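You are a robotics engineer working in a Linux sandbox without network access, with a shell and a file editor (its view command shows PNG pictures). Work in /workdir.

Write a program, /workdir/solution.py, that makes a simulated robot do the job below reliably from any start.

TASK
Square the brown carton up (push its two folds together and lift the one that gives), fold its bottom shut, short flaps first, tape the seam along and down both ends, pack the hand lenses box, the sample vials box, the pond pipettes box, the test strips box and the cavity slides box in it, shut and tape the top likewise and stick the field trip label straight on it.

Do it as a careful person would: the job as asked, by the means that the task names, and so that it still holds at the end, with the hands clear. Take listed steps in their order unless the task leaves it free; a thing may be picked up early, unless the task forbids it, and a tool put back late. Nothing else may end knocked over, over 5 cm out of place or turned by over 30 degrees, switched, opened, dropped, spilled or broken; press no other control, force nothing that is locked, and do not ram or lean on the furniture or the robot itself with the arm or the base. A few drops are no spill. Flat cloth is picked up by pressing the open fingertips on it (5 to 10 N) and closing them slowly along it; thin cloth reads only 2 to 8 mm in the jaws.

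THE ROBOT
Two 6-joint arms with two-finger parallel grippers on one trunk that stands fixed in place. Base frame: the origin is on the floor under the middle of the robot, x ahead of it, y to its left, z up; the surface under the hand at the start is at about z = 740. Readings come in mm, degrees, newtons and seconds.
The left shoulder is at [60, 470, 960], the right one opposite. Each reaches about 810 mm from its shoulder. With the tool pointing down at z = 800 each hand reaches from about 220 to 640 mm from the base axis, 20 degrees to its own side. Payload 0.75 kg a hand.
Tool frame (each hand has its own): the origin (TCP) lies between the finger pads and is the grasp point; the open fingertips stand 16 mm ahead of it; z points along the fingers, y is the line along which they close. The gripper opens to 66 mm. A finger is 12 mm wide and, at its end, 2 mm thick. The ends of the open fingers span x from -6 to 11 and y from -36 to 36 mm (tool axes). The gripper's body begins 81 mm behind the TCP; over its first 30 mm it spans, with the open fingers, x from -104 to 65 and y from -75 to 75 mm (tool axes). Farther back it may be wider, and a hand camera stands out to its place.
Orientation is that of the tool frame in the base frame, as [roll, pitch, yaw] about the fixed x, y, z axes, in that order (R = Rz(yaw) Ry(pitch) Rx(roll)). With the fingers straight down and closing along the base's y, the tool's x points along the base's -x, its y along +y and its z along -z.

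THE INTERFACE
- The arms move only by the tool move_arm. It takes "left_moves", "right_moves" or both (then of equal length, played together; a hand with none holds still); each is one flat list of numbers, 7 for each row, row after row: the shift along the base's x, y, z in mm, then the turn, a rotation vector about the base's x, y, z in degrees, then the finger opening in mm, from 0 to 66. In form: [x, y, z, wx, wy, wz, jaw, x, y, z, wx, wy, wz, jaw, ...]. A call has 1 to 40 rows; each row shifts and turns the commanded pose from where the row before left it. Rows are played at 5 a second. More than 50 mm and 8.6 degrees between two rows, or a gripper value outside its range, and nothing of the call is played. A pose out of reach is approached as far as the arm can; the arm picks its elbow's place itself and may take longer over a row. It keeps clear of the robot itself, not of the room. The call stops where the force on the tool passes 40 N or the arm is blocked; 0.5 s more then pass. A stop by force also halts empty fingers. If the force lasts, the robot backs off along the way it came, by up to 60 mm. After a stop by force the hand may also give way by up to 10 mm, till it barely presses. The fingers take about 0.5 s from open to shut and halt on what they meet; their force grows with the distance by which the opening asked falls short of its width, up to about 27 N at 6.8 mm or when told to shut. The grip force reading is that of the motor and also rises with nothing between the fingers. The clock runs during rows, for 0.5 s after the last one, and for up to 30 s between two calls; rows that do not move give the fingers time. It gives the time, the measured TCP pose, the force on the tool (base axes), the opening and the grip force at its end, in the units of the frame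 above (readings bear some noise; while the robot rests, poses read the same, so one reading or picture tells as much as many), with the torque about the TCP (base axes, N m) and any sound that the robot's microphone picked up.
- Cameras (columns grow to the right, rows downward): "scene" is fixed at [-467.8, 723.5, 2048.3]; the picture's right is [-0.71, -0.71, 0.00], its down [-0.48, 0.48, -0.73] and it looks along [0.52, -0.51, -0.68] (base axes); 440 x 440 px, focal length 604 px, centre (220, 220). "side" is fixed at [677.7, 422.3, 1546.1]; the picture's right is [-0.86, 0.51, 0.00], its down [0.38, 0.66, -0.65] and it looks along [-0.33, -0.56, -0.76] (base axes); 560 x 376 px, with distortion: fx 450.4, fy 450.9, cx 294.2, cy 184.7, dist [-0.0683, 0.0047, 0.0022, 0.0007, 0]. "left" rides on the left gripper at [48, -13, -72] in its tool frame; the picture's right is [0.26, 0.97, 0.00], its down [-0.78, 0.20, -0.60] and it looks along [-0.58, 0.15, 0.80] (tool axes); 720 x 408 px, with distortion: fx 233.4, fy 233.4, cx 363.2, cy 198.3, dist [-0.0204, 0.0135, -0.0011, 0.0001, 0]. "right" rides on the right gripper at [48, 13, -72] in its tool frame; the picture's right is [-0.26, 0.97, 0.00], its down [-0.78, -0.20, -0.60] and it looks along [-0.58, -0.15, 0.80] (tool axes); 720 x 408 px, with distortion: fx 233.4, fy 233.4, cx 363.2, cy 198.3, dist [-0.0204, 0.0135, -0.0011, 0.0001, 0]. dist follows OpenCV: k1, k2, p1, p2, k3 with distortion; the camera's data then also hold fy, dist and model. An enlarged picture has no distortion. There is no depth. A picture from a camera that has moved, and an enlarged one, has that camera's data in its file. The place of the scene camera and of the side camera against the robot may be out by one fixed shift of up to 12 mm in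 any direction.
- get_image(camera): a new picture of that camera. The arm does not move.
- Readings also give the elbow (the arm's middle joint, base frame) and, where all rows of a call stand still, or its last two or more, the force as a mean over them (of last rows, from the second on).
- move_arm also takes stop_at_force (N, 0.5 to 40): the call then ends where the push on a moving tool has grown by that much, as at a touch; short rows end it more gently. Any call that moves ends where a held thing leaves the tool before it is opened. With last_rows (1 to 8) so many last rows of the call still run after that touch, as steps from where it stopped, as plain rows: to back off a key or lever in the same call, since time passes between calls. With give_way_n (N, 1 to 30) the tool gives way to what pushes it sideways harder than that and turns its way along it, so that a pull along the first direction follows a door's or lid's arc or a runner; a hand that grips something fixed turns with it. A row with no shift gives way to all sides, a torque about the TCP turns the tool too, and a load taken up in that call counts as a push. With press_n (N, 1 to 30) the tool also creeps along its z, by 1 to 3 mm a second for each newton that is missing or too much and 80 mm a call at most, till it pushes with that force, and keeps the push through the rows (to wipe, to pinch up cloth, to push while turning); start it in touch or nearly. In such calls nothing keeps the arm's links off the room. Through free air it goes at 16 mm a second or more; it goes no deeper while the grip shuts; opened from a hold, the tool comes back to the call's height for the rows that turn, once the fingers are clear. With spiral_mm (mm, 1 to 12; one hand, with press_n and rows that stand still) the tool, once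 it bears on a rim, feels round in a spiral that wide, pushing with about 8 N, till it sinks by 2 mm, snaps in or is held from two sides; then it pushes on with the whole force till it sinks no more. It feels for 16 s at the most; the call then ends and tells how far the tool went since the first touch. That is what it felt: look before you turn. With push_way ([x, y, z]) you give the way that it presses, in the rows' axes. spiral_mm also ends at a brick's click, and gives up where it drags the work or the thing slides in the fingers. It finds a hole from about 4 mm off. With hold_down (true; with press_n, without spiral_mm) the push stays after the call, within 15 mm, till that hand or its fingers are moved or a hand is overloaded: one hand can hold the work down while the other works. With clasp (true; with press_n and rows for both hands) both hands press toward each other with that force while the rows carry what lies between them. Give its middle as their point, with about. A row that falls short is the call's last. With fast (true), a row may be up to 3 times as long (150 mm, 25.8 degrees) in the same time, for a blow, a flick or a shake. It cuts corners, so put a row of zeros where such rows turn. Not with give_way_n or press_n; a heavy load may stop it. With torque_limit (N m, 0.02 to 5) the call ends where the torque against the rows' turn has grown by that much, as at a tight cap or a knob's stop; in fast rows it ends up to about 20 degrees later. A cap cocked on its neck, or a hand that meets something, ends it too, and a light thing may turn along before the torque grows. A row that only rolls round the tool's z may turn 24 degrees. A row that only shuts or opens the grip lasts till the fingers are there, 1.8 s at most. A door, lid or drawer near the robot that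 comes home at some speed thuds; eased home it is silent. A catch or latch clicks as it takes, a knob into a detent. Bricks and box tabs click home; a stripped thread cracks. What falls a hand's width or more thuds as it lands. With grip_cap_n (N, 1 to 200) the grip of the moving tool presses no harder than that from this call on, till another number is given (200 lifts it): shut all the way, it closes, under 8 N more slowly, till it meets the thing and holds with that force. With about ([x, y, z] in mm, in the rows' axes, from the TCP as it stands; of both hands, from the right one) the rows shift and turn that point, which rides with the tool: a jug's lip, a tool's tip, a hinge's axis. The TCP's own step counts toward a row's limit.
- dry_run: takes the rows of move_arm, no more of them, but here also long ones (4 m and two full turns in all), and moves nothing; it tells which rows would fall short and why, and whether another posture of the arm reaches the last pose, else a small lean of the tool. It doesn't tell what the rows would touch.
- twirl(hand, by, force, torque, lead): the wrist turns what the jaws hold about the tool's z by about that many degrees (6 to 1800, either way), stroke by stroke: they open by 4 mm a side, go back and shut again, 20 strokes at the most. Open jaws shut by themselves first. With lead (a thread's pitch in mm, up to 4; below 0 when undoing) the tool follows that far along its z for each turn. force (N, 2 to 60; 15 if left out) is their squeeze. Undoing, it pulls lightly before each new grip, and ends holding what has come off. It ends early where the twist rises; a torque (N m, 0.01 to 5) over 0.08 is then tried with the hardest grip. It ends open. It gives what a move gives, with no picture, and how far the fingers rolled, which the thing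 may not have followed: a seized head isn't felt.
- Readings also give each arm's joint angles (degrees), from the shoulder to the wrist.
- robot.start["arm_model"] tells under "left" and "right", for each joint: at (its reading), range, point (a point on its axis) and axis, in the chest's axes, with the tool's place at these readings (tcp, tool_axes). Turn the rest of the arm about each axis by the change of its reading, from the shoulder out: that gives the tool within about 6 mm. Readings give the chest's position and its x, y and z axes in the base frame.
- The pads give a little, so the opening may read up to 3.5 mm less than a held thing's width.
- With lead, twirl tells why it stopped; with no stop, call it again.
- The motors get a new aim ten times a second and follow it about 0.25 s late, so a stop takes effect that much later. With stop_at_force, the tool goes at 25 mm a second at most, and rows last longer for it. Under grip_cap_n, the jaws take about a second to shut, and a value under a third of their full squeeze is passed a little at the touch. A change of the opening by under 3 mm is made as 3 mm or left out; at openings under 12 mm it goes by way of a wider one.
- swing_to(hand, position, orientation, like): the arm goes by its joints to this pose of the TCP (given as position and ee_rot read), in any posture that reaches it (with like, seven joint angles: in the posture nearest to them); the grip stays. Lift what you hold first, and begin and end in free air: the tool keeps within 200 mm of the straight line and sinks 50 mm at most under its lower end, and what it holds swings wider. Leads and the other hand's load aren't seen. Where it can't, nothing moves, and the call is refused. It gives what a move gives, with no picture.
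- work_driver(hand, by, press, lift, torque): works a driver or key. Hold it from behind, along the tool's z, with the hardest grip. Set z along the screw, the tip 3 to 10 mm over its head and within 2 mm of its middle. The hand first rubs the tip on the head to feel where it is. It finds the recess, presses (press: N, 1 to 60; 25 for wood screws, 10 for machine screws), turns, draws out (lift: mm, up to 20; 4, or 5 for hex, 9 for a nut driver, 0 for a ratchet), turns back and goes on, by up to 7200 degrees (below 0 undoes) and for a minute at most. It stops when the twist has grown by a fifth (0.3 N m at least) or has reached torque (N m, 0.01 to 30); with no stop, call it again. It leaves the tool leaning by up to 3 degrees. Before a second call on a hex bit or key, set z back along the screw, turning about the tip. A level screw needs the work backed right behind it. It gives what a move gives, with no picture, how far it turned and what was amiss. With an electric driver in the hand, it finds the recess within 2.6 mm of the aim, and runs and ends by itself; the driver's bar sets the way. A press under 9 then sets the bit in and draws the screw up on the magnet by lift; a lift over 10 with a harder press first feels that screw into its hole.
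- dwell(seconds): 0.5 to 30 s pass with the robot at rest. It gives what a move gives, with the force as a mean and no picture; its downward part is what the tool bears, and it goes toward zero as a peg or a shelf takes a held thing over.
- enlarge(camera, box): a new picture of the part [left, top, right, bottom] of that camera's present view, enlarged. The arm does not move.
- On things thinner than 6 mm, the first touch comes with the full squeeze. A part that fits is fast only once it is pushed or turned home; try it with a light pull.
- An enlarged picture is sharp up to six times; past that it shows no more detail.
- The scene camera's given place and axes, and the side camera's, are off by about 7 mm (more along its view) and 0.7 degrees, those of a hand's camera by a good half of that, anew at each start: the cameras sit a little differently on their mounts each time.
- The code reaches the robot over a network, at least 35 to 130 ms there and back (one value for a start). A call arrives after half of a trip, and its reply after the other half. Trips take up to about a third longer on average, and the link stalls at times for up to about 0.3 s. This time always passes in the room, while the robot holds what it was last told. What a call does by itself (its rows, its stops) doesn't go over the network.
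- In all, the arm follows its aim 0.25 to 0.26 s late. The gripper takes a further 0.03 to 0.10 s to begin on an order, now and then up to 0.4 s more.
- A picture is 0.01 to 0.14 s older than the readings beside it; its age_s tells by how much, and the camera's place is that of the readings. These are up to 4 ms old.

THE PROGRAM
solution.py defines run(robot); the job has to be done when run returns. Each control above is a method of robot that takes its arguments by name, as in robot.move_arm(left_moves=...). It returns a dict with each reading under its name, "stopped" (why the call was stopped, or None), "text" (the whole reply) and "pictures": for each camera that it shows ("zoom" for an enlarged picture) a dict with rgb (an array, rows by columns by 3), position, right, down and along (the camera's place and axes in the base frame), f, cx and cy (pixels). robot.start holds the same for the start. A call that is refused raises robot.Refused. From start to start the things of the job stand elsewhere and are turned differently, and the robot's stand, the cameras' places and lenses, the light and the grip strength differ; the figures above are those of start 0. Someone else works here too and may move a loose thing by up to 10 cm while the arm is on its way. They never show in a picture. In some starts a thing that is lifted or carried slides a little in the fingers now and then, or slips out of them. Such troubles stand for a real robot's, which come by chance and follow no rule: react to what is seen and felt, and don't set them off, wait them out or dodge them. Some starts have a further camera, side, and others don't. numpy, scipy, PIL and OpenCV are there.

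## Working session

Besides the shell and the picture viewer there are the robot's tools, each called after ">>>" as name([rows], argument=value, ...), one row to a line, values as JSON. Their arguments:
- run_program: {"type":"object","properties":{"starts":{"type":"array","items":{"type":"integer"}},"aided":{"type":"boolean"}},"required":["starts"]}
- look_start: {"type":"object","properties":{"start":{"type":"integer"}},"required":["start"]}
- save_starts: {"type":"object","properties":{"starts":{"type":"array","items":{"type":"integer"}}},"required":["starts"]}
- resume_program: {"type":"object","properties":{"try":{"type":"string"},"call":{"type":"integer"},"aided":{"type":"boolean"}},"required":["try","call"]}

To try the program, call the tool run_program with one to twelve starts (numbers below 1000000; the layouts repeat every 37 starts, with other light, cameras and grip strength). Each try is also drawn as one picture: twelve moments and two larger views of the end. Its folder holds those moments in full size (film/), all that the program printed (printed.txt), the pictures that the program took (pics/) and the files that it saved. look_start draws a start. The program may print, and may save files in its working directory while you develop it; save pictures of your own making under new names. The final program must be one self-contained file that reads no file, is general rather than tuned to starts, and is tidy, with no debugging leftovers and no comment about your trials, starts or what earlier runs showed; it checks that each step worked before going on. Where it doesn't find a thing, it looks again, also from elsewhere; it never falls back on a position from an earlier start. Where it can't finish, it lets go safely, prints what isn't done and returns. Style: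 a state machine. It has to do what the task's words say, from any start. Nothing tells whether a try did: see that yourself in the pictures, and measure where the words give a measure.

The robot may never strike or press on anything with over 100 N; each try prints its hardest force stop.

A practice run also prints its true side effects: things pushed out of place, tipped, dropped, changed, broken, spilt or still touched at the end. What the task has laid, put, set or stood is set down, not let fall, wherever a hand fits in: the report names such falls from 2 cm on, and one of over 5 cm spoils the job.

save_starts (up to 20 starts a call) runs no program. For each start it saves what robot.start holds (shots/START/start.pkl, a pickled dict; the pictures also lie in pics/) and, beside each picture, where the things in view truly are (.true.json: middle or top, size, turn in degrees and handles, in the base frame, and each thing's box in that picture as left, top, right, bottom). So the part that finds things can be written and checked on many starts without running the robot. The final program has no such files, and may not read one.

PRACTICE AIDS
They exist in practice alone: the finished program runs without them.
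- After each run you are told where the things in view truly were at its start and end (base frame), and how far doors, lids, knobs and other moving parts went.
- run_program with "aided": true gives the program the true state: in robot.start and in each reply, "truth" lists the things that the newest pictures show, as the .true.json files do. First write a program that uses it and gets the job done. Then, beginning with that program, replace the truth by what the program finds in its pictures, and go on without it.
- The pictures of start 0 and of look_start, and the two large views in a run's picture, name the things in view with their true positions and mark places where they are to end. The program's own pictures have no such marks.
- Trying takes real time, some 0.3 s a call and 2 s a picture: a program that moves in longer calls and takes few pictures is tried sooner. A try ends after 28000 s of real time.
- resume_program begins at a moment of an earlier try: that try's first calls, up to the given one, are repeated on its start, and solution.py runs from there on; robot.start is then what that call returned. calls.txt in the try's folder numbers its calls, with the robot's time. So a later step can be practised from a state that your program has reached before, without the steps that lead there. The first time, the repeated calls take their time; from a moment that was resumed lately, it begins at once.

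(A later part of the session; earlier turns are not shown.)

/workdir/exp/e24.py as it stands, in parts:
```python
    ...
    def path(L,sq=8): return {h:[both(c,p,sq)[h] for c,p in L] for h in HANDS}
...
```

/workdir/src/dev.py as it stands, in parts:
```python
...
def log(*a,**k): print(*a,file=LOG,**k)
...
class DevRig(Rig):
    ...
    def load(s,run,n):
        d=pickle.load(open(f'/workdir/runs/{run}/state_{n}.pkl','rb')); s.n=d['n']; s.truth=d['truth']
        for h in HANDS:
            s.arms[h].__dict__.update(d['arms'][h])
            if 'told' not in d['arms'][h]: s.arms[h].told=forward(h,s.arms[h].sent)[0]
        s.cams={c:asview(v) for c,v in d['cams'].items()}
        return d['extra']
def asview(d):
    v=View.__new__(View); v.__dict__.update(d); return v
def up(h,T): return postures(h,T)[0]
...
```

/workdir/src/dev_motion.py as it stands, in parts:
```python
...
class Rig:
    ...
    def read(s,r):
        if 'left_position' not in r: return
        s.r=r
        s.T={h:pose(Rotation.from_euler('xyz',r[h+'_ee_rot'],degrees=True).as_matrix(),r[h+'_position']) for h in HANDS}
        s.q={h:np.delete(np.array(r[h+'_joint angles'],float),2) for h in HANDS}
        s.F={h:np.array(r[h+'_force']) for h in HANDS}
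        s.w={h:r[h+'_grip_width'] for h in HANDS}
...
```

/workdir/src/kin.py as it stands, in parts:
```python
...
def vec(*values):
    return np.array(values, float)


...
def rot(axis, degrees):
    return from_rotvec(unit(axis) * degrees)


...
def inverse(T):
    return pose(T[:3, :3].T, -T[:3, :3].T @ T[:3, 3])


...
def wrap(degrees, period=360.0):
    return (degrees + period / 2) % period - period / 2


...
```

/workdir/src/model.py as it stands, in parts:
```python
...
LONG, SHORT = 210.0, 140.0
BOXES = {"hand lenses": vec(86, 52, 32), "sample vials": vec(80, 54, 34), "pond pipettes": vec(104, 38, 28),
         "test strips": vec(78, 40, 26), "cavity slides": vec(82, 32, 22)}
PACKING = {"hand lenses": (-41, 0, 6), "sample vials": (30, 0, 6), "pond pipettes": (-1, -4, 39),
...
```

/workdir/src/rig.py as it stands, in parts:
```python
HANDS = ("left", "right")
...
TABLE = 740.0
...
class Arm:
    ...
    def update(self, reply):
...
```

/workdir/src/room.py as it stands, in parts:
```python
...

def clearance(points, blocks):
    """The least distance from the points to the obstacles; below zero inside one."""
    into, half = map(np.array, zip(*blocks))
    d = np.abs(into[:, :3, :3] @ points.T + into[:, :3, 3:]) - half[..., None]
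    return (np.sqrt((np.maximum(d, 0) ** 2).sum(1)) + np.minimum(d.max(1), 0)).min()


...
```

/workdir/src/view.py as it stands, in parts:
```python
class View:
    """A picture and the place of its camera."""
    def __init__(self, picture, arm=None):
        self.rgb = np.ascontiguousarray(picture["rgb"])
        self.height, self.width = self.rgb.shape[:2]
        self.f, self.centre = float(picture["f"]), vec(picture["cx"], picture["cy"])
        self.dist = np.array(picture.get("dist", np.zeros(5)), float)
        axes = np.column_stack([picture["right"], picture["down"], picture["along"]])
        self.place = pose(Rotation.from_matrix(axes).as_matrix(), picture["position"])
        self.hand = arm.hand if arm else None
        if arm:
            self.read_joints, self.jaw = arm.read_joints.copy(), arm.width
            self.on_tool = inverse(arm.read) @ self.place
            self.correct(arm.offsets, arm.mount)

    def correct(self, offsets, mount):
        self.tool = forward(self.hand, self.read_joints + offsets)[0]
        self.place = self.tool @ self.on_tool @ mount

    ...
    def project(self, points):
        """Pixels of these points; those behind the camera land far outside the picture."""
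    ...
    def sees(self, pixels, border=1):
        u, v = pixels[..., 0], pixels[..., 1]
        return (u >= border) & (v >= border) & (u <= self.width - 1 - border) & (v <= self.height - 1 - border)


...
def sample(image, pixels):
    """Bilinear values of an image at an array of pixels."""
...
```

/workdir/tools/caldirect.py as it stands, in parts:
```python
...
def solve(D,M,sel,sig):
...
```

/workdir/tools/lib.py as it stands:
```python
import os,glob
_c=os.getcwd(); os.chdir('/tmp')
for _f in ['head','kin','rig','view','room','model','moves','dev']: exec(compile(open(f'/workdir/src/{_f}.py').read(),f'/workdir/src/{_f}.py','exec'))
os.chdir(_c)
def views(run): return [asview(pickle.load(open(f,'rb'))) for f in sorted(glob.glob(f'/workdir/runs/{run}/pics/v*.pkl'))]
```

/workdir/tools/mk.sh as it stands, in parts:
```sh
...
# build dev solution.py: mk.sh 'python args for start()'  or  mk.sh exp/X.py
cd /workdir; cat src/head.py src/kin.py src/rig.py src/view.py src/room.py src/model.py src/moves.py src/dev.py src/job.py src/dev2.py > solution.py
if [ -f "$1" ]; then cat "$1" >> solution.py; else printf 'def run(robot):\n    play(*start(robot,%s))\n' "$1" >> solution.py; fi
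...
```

View /workdir/tmp/a.png

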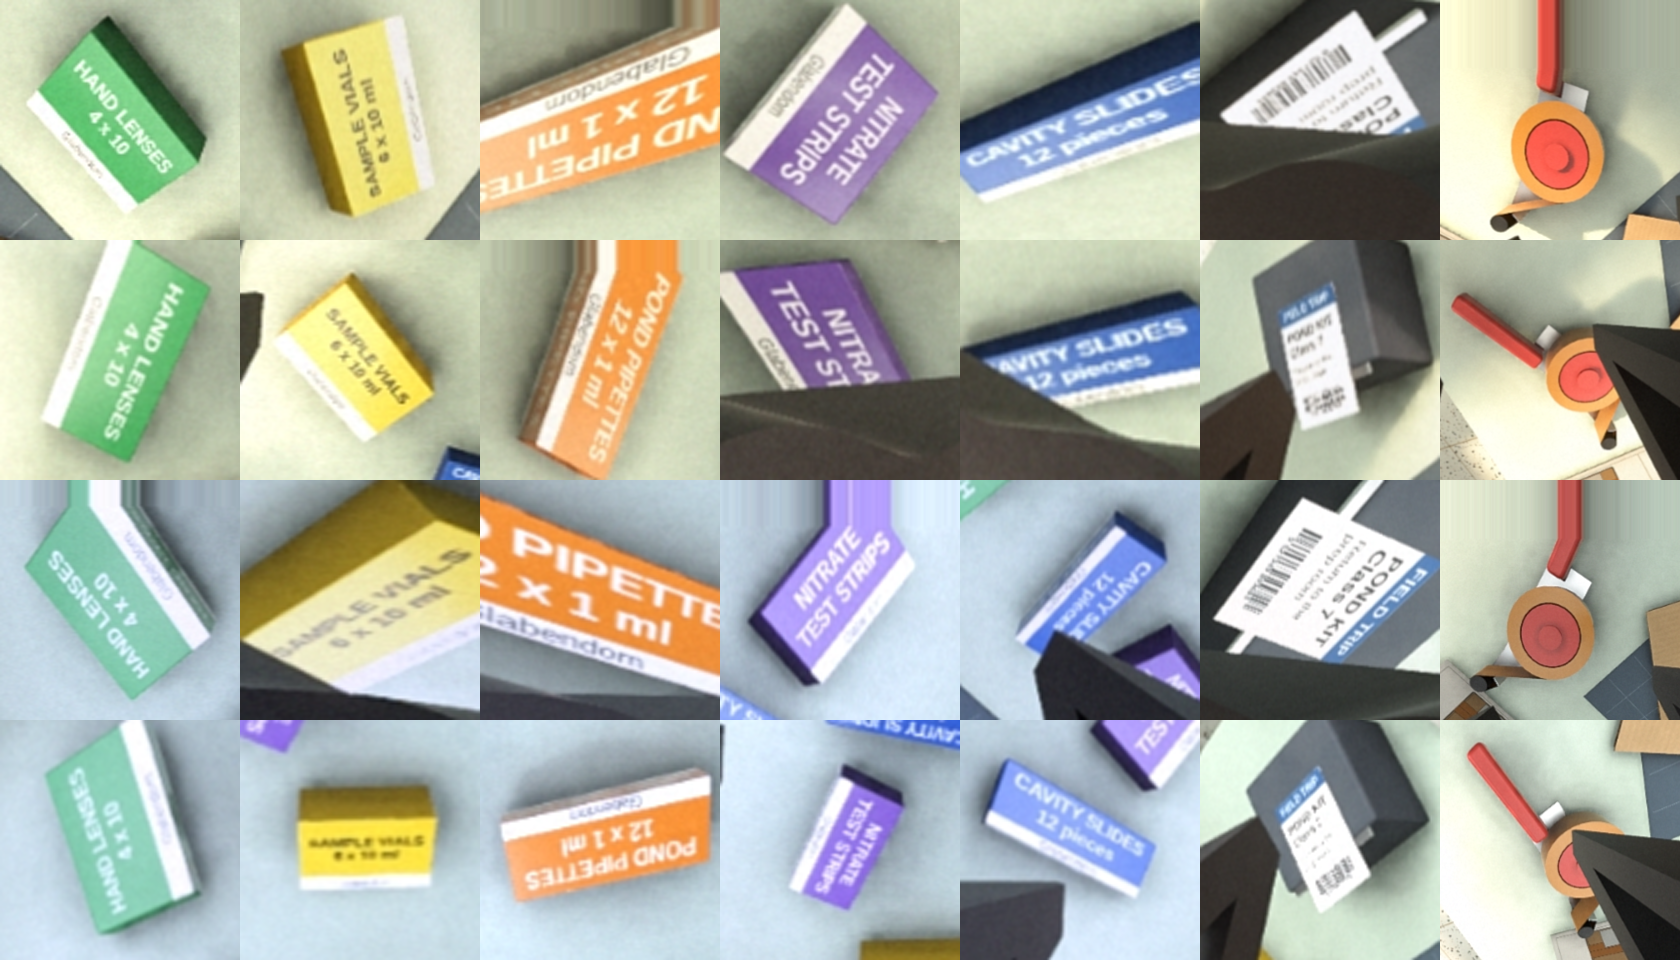

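View /workdir/tmp/b.png

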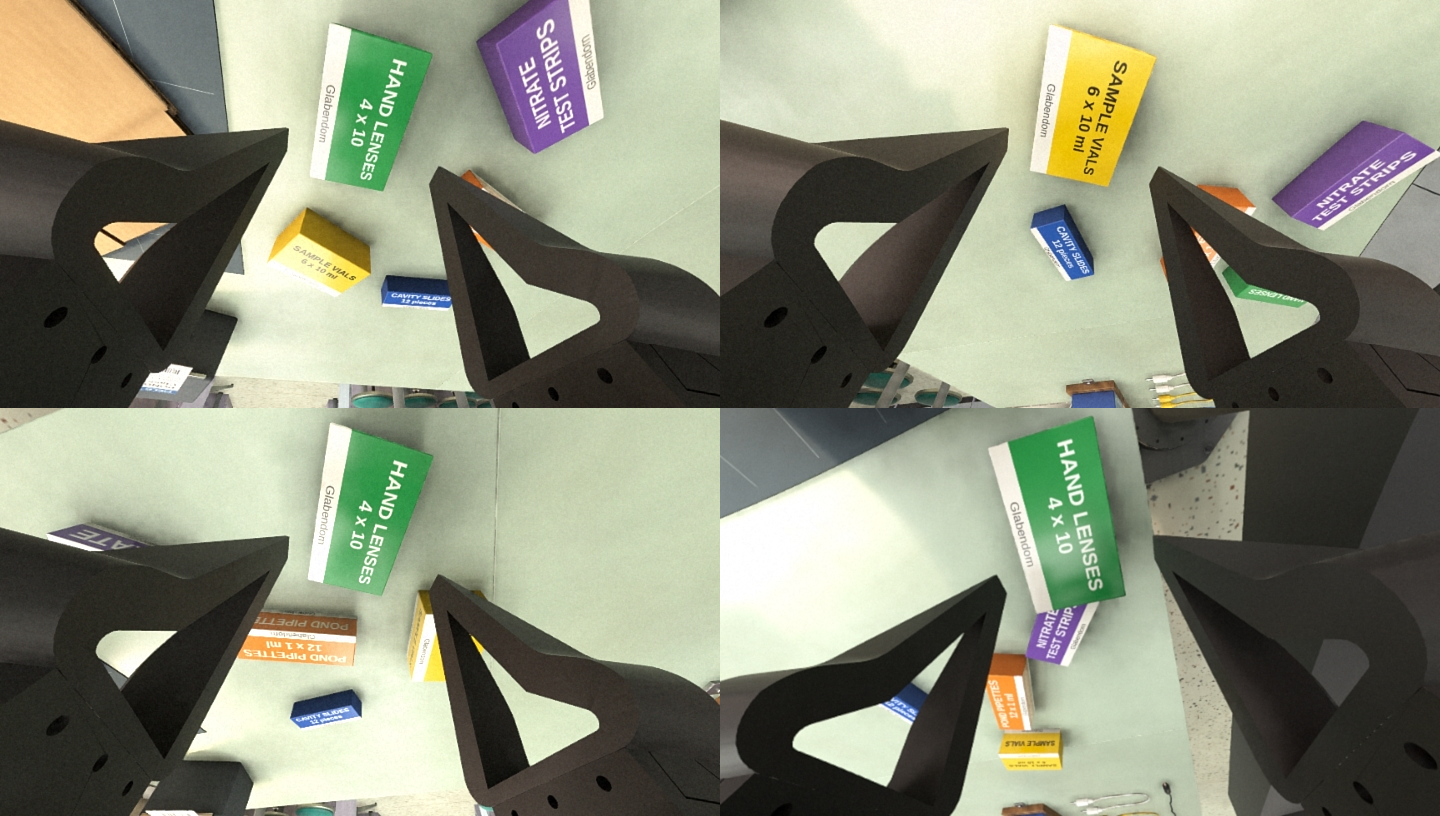

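```bash
cd /workdir; cat > src/sight.py <<'E'


# Hue and its leeway (degrees), and the least saturation, in the plane of log(red / green) and log(green / blue).
PAINTS = {"card": (58, 34, 0.21), "tape": (66, 16, 0.72), "red": (3, 24, 0.45), "mat": (-132, 40, 0.13),
          "hand lenses": (150, 30, 0.27), "sample vials": (84, 13, 0.42), "pond pipettes": (54, 17, 0.55),
          "test strips": (-62, 32, 0.25), "cavity slides": (-128, 26, 0.42)}
TABLE_TINT = vec(-0.06, 0.08)
EDGES = np.array([s for s in itertools.product((-1, 0, 1), repeat=3) if s.count(0) == 1], float)


def ramp(values, low, high):
    return np.clip((values - low) / (high - low), 0, 1).astype(np.float32)


def tint_of(rgb):
    return -np.diff(np.log(rgb + np.float32(8)), axis=-1)


def colour_cast(views):
    """A camera's cast, from how it shows the bare table."""
    spots = np.array([(x, y, TABLE) for x in range(290, 700, 15) for y in range(-660, 420, 15)])
    seen = np.vstack([sample(view.rgb, pixels[view.sees(pixels)]) for view in views for pixels in [view.project(spots)]])
    tints = tint_of(seen[(seen.min(1) > 105) & (seen.max(1) < 245)]) - TABLE_TINT
    tints = tints[np.linalg.norm(tints, axis=1) < 0.25]
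    return np.median(tints, axis=0) if len(tints) > 50 else np.zeros(2)


def paint(view, name):
    """How much each pixel has the colour of this name, from 0 to 1."""
    if name not in view.paints:
        smooth = cv2.GaussianBlur(view.rgb.astype(np.float32), (0, 0), 0.7)
        a, b = np.moveaxis(tint_of(smooth) - view.cast, -1, 0)
        strength, light = np.hypot(a, b), smooth.max(-1)
        if name == "robot":
            found = ramp(strength, 0.22, 0.14) * ramp(light, 125, 95) * (1 - paint(view, "mat") * ramp(light, 50, 70))
        elif name == "white":
            found = ramp(np.hypot(a - 0.01, b - 0.01), 0.11, 0.04) * ramp(light, 120, 160)
        elif name == "dark":
            found = ramp(light, 150, 110) * ramp(strength, 0.4, 0.3)
        else:
            hue, leeway, least = PAINTS[name]
            off = np.abs(wrap(np.degrees(np.arctan2(b, a)) - hue))
            found = ramp(off, leeway * 1.25, leeway * 0.75) * ramp(strength, least * 0.75, least * 1.25)
        view.paints[name] = found
    return view.paints[name]


def moved(blocks, T):
    return [(into @ inverse(T), half) for into, half in blocks]


def first_hit(eye, points, blocks):
    """How far along each ray from the eye through a point it meets a block: 1 at the point, infinite if never."""
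    if not blocks:
        return np.full(len(points), np.inf)
    into, half = map(np.array, zip(*blocks))
    start = (into[:, :3, :3] @ eye + into[:, :3, 3])[..., None]
    way = into[:, :3, :3] @ (points - eye).T + 1e-9
    a, b = (-half[..., None] - start) / way, (half[..., None] - start) / way
    enter, leave = np.minimum(a, b).max(1), np.maximum(a, b).min(1)
    return np.where((enter < leave) & (enter > 0), enter, np.inf).min(0)


def outline(view, own, hiding, spacing):
    """Points on the outline that blocks have in a view: their block, their place in it and in the room, and the way out."""
    into, half = map(np.array, zip(*own))
    eye = into[:, :3, :3] @ view.eye + into[:, :3, 3]
    part, edge = np.nonzero((EDGES * eye[:, None] > half[:, None]).sum(2) == 1)
    along = 1 - np.abs(EDGES[edge])
    counts = np.round(2 * (half[part] * along).sum(1) / spacing).astype(int)
    shares = np.concatenate([(np.arange(n) + 0.5) / max(n, 1) * 2 - 1 for n in counts] + [[]])
    part, edge, along = (np.repeat(a, counts, axis=0) for a in (part, edge, along))
    local = (EDGES[edge] + along * shares[:, None]) * half[part]
    out = np.cross(along, local - eye[part])
    out *= (np.sign((out * local).sum(1)) / np.linalg.norm(out, axis=1))[:, None]
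    points = np.einsum("nji,nj->ni", into[part, :3, :3], local - into[part, :3, 3])
    out = np.einsum("nji,nj->ni", into[part, :3, :3], out)
    keep = view.sees(view.project(points), 4) & (first_hit(view.eye, points - out, hiding) > 0.995)
    for beyond in (1.0, 5.0):
        keep &= np.isinf(first_hit(view.eye, points + beyond * out, own))
    return part[keep], local[keep], points[keep], out[keep]


def find_edges(view, name, points, out, reach):
    """How far out from each point the paint ends, whether it does, and whether the robot is in the way."""
    grain = np.median(np.linalg.norm(points - view.eye, axis=1)) / view.f
    step = max(reach / 24, 0.5 * grain, 0.25)
    wide = int(np.ceil(max(3.5, 2.5 * grain) / step))
    steps = (np.arange(-wide - int(reach / step), wide + int(reach / step)) + 0.5) * step
    pixels = view.project(points[:, None] + steps[:, None] * out[:, None])

    def means(values):
        sums = np.pad(np.cumsum(values, axis=1), ((0, 0), (1, 0)))
        runs = (sums[:, wide:] - sums[:, :-wide]) / wide
        return runs[:, :-wide], runs[:, wide:]

    inside, outside = means(sample(paint(view, name), pixels))
    blind = ~view.sees(pixels) | (name != "white" and sample(paint(view, "robot"), pixels) > 0.5)
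    covered = np.maximum(*means(blind)) > 0.45
    offsets = steps[wide - 1:len(steps) - wide] + step / 2
    drop = (inside - outside) * ~covered
    rows, best = np.arange(len(points)), (drop * (1 - 0.4 * (offsets / reach) ** 2)).argmax(1)
    found = (drop[rows, best] > 0.45) & (best > 0) & (best < len(offsets) - 1)
    return offsets[best], found, ~found & covered[:, len(offsets) // 2], grain


class Fit:
    """The numbers with which a shape's outlines best meet those in the pictures.

    shape(numbers) lists the parts, each as the name of a paint, its blocks and the blocks that may hide them.
    """

    def __init__(self, views, shape, guess, spread, reach=20.0, spacing=7.0):
        self.views, self.shape, self.spacing = views, shape, spacing
        self.guess, self.spread = np.array(guess, float), np.array(spread, float)
        self.numbers = self.guess.copy()
        while reach > 4:
            self.improve(reach)
            reach *= 0.62
        self.improve(4.0)
        self.improve(3.5)

    def improve(self, reach):
        size, parts = len(self.numbers), self.shape(self.numbers)
        nudged = [self.shape(self.numbers + d) for d in np.eye(size) * 0.05]
        rows, misses, noise, looked = [np.zeros((0, size + 2 * len(self.views)))], [[]], [[]], 0
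        for k, (name, own, hiding) in enumerate(parts):
            frames = np.linalg.inv([[into for into, _ in other[k][1]] for other in nudged])
            for j, view in enumerate(self.views):
                part, local, points, out = outline(view, own, hiding, self.spacing)
                if len(points) < 3:
                    continue
                offsets, found, covered, grain = find_edges(view, name, points, out, reach)
                after = np.einsum("knij,nj->kni", frames[:, part, :3, :3], local) + frames[:, part, :3, 3]
                row = np.zeros((len(points), rows[0].shape[1]))
                row[:, :size] = ((after - points) * out).sum(2).T / 0.05
                row[:, size + 2 * j:size + 2 * j + 2] = out @ view.place[:3, :2] * view.doubt
                rows.append(row[found])
                misses.append(offsets[found])
                noise.append(np.full(found.sum(), np.hypot(1.5, 1.5 * grain)))
                looked += np.sum(~covered)
        J, misses, noise = np.vstack(rows), np.concatenate(misses), np.concatenate(noise)
        prior = np.concatenate([self.spread, np.ones(2 * len(self.views))]) ** -2.0
        pull = np.pad(self.guess - self.numbers, (0, 2 * len(self.views))) * prior
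        change = np.zeros(len(prior))
        for scale in np.geomspace(reach, max(reach / 6, 1.0), 5):
            weights = 1 / (1 + ((misses - J @ change) / scale) ** 2) ** 2 / noise ** 2
            normal = J.T @ (J * weights[:, None]) + np.diag(prior)
            change = np.linalg.solve(normal, J.T @ (misses * weights) + pull)
        self.numbers = self.numbers + change[:size]
        self.doubts = np.sqrt(np.diag(np.linalg.inv(normal)))[:size]
        self.hits = int(np.sum(np.abs(misses - J @ change) < 2.2))
        self.share = self.hits / max(looked, 1)


def cover(views, name, points, hiding=()):
    """How much of this paint the views show at each point, and how many of them see the point."""
    total, weight = np.zeros(len(points)), np.zeros(len(points))
    for view in views:
        pixels = view.project(points)
        seen = view.sees(pixels) & (first_hit(view.eye, points, hiding) > 0.99)
        sight = seen * ramp(view.f / np.linalg.norm(points - view.eye, axis=1), 0.15, 0.6)
        if name != "dark":
            sight = sight * (1 - sample(paint(view, "robot"), pixels))
        total, weight = total + sight * sample(paint(view, name), pixels), weight + sight
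    return total / np.maximum(weight, 1e-6), weight


def search(views, parts, yaws, low, high, cell=5.0, taken=()):
    """The level place between two corners where flat patches of paint best show; with it, how well they do.

    Each part is a paint, a height, the blocks that have the paint, and how much it counts.
    """
    xs, ys = (np.arange(a, b, cell) for a, b in zip(low, high))
    floor = np.stack(np.meshgrid(xs, ys, indexing="ij"), -1).reshape(-1, 2)
    radius = max(np.linalg.norm(into[:2, 3]) + np.linalg.norm(half[:2]) for part in parts for into, half in part[2]) + 15
    near = np.arange(-int(radius / cell), int(radius / cell) + 1) * cell
    patch = np.stack(np.meshgrid(near, near, [0.0], indexing="ij"), -1).reshape(-1, 3)
    scores = np.zeros((len(yaws), len(xs), len(ys)))
    for name, height, blocks, counts in parts:
        points = np.column_stack([floor, np.full(len(floor), height)])
        share, weight = cover(views, name, points)
        shown = share * weight / (weight + 0.3) * (distances(points, taken) > 0 if taken else 1)
        for score, yaw in zip(scores, yaws):
            away = distances(patch @ rot(Z, yaw), blocks).reshape(len(near), -1)
            inside, ring = away <= 0, (away > 3) & (away < 15)
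            kernel = inside / inside.sum() - 0.5 * ring / ring.sum()
            score += counts * cv2.filter2D(shown.reshape(len(xs), -1), -1, kernel, borderType=cv2.BORDER_CONSTANT)
    k, i, j = np.unravel_index(scores.argmax(), scores.shape)
    return vec(xs[i], ys[j], yaws[k]), scores.max()
E
python3 - <<'E'
def sub(f,a,b,n=1):
    s=open(f).read(); assert a in s,(f,a); open(f,'w').write(s.replace(a,b,n))
sub('src/room.py','''def clearance(points, blocks):
    """The least distance from the points to the obstacles; below zero inside one."""''','''def distances(points, blocks):
    """The distance from each point to the nearest obstacle; below zero inside one."""''')
sub('src/room.py','''np.minimum(d.max(1), 0)).min()
''','''np.minimum(d.max(1), 0)).min(0)


def clearance(points, blocks):
    return distances(points, blocks).min()
''')
sub('src/view.py','''        self.hand = arm.hand if arm else None
''','''        self.hand = arm.hand if arm else None
        self.cast, self.paints, self.doubt = np.zeros(2), {}, 0.8 if arm else 1.5
''')
sub('src/dev.py','v=View.__new__(View); v.__dict__.update(d); return v','v=View.__new__(View); v.__dict__.update(cast=np.zeros(2),doubt=.8 if d.get("hand") else 1.5); v.__dict__.update(d); v.paints={}; return v')
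E
sed -i "s/'model','moves','dev'\]/'model','moves','sight','dev']/" tools/lib.py
cat >> tools/lib.py <<'E'
def survey(run,n=36):
    d=pickle.load(open(f'/workdir/runs/{run}/state_{n}.pkl','rb')); V=[v for v in views(run) if v.n<=n and v.hand]
    for v in V: v.correct(d['arms'][v.hand]['offsets'],d['arms'][v.hand]['mount'])
    for h in HANDS:
        c=colour_cast([v for v in V if v.hand==h])
        for v in V:
            if v.hand==h: v.cast=c
    return V,d
COL={'card':(170,120,60),'tape':(255,200,120),'red':(255,0,0),'mat':(60,120,160),'hand lenses':(0,220,0),'sample vials':(255,255,0),'pond pipettes':(255,110,0),'test strips':(190,0,255),'cavity slides':(0,0,255),'robot':(0,0,0),'white':(255,255,255)}
def classes(v):
    im=np.full(v.rgb.shape,150.)
    for k in ('card','mat','white','robot','pond pipettes','tape','red','hand lenses','sample vials','test strips','cavity slides'):
        a=paint(v,k)[...,None]; im=im*(1-a)+a*COL[k]
    return im.astype('uint8')
def overlay(v,parts,reach=4,spacing=7,crop=True,size=400):
    k=2; im=cv2.resize(v.rgb,None,fx=k,fy=k,interpolation=cv2.INTER_CUBIC); allp=[]
    for name,own,hid in parts:
        _,_,P,out=outline(v,own,hid,spacing)
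        if len(P)<3: continue
        off,found,cov,g=find_edges(v,name,P,out,reach); px=(v.project(P)+.5)*k-.5; allp.append(px)
        for p,o,f,c in zip(px,off,found,cov): cv2.circle(im,(int(round(p[0])),int(round(p[1]))),2,(0,255,255) if f and abs(o)<2.2 else (255,255,0) if f else (90,90,255) if c else (255,0,255),-1)
    if not allp: return None
    if crop:
        a=np.vstack(allp); c=(a.min(0)+a.max(0))/2; r=int(np.ptp(a,axis=0).max()/2+30)
        im=cv2.resize(cv2.getRectSubPix(im,(2*r,2*r),tuple(map(float,c))),(size,size),interpolation=cv2.INTER_AREA)
    return im
def sheet(ims,cols,out='/workdir/tmp/a.png'):
    ims=[i for i in ims if i is not None]
    while len(ims)%cols: ims.append(ims[0]*0)
    cv2.imwrite(out,np.vstack([np.hstack(ims[i:i+cols]) for i in range(0,len(ims),cols)])[...,::-1])
E
cat > tmp/v1.py <<'E'
import sys; sys.path.insert(0,'tools')
from lib import *
ims=[]
for run,ks in (('082_start18',(2,9)),('082_start21',(0,4,7)),('082_start24',(5,12,3))):
    V,d=survey(run); print(run,[np.round(v.cast,2).tolist() for v in V[:2]])
    for k in ks: ims+=[cv2.resize(i,None,fx=.6,fy=.6,interpolation=cv2.INTER_AREA) for i in (V[k].rgb,classes(V[k]))]
sheet(ims,4)
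E
python3 tmp/v1.py
```

```text
082_start18 [[0.03, 0.05], [0.02, 0.04]]
082_start21 [[-0.01, -0.13], [-0.02, -0.0]]
082_start24 [[0.05, 0.03], [0.05, 0.07]]
```

View /workdir/tmp/a.png

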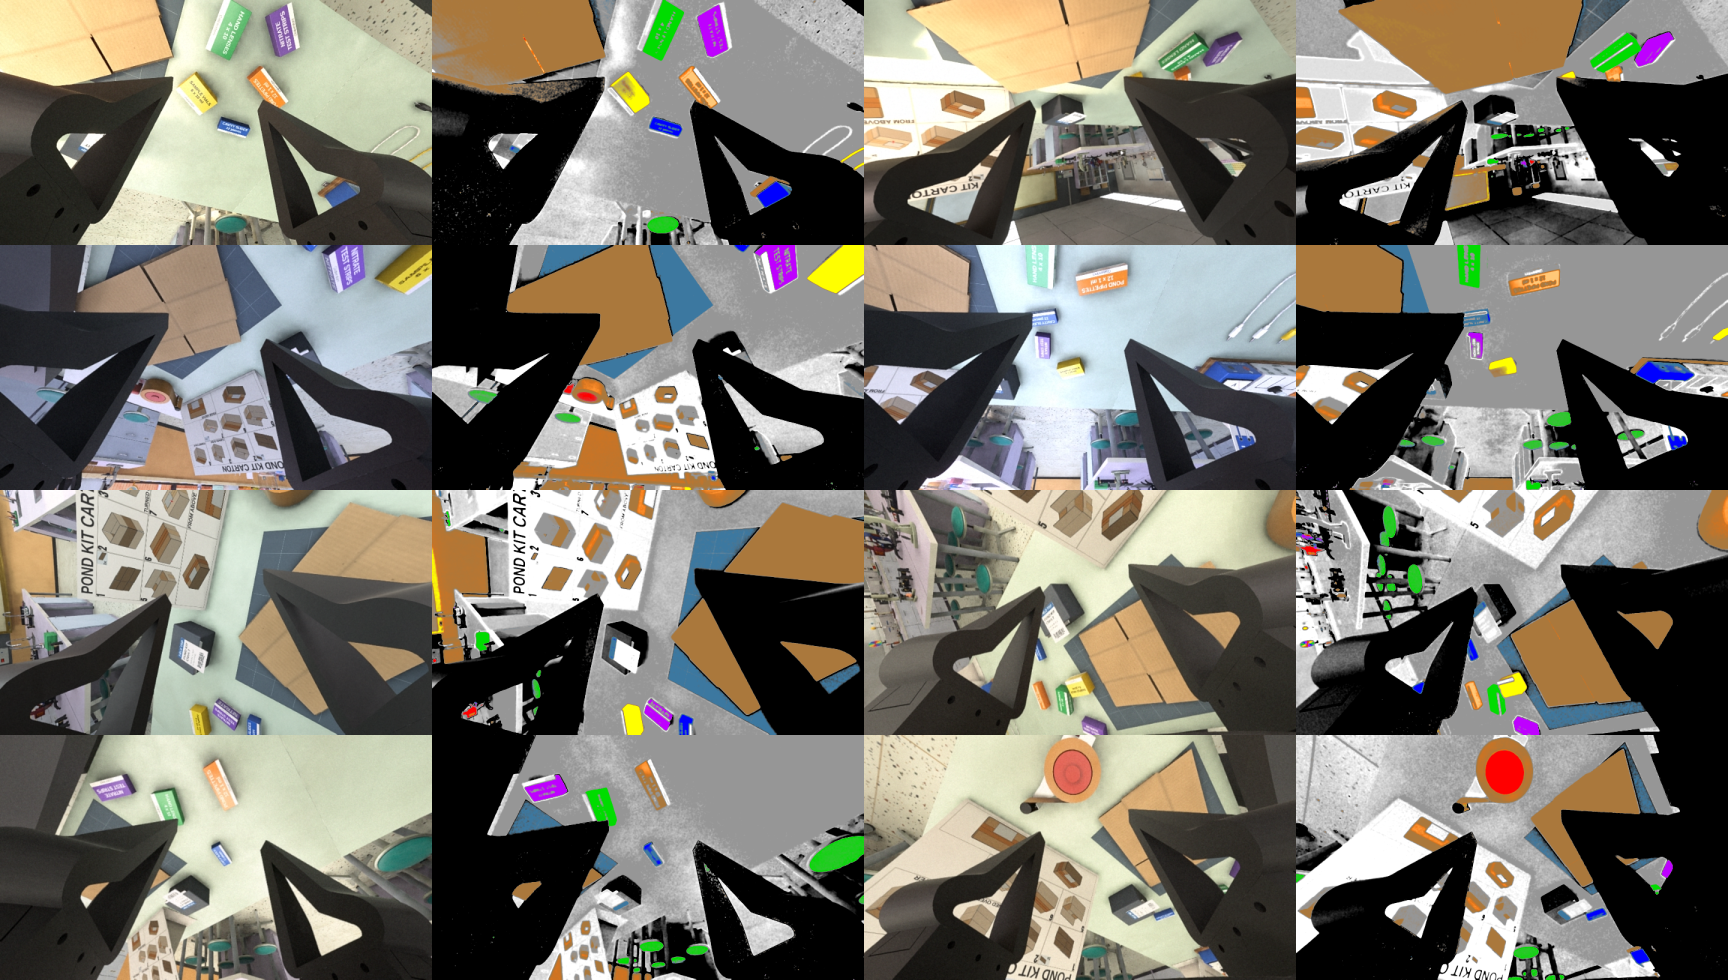

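```bash
cd /workdir && ls && wc -l src/*.py
```

```text
exp
pics
runs
shots
solution.py
src
start0
tmp
tools
   59 src/dev.py
   84 src/dev2.py
  107 src/dev_motion.py
    3 src/head.py
  452 src/job.py
  188 src/kin.py
   75 src/model.py
  149 src/moves.py
  177 src/rig.py
   91 src/room.py
  190 src/sight.py
  132 src/view.py
 1707 total
```

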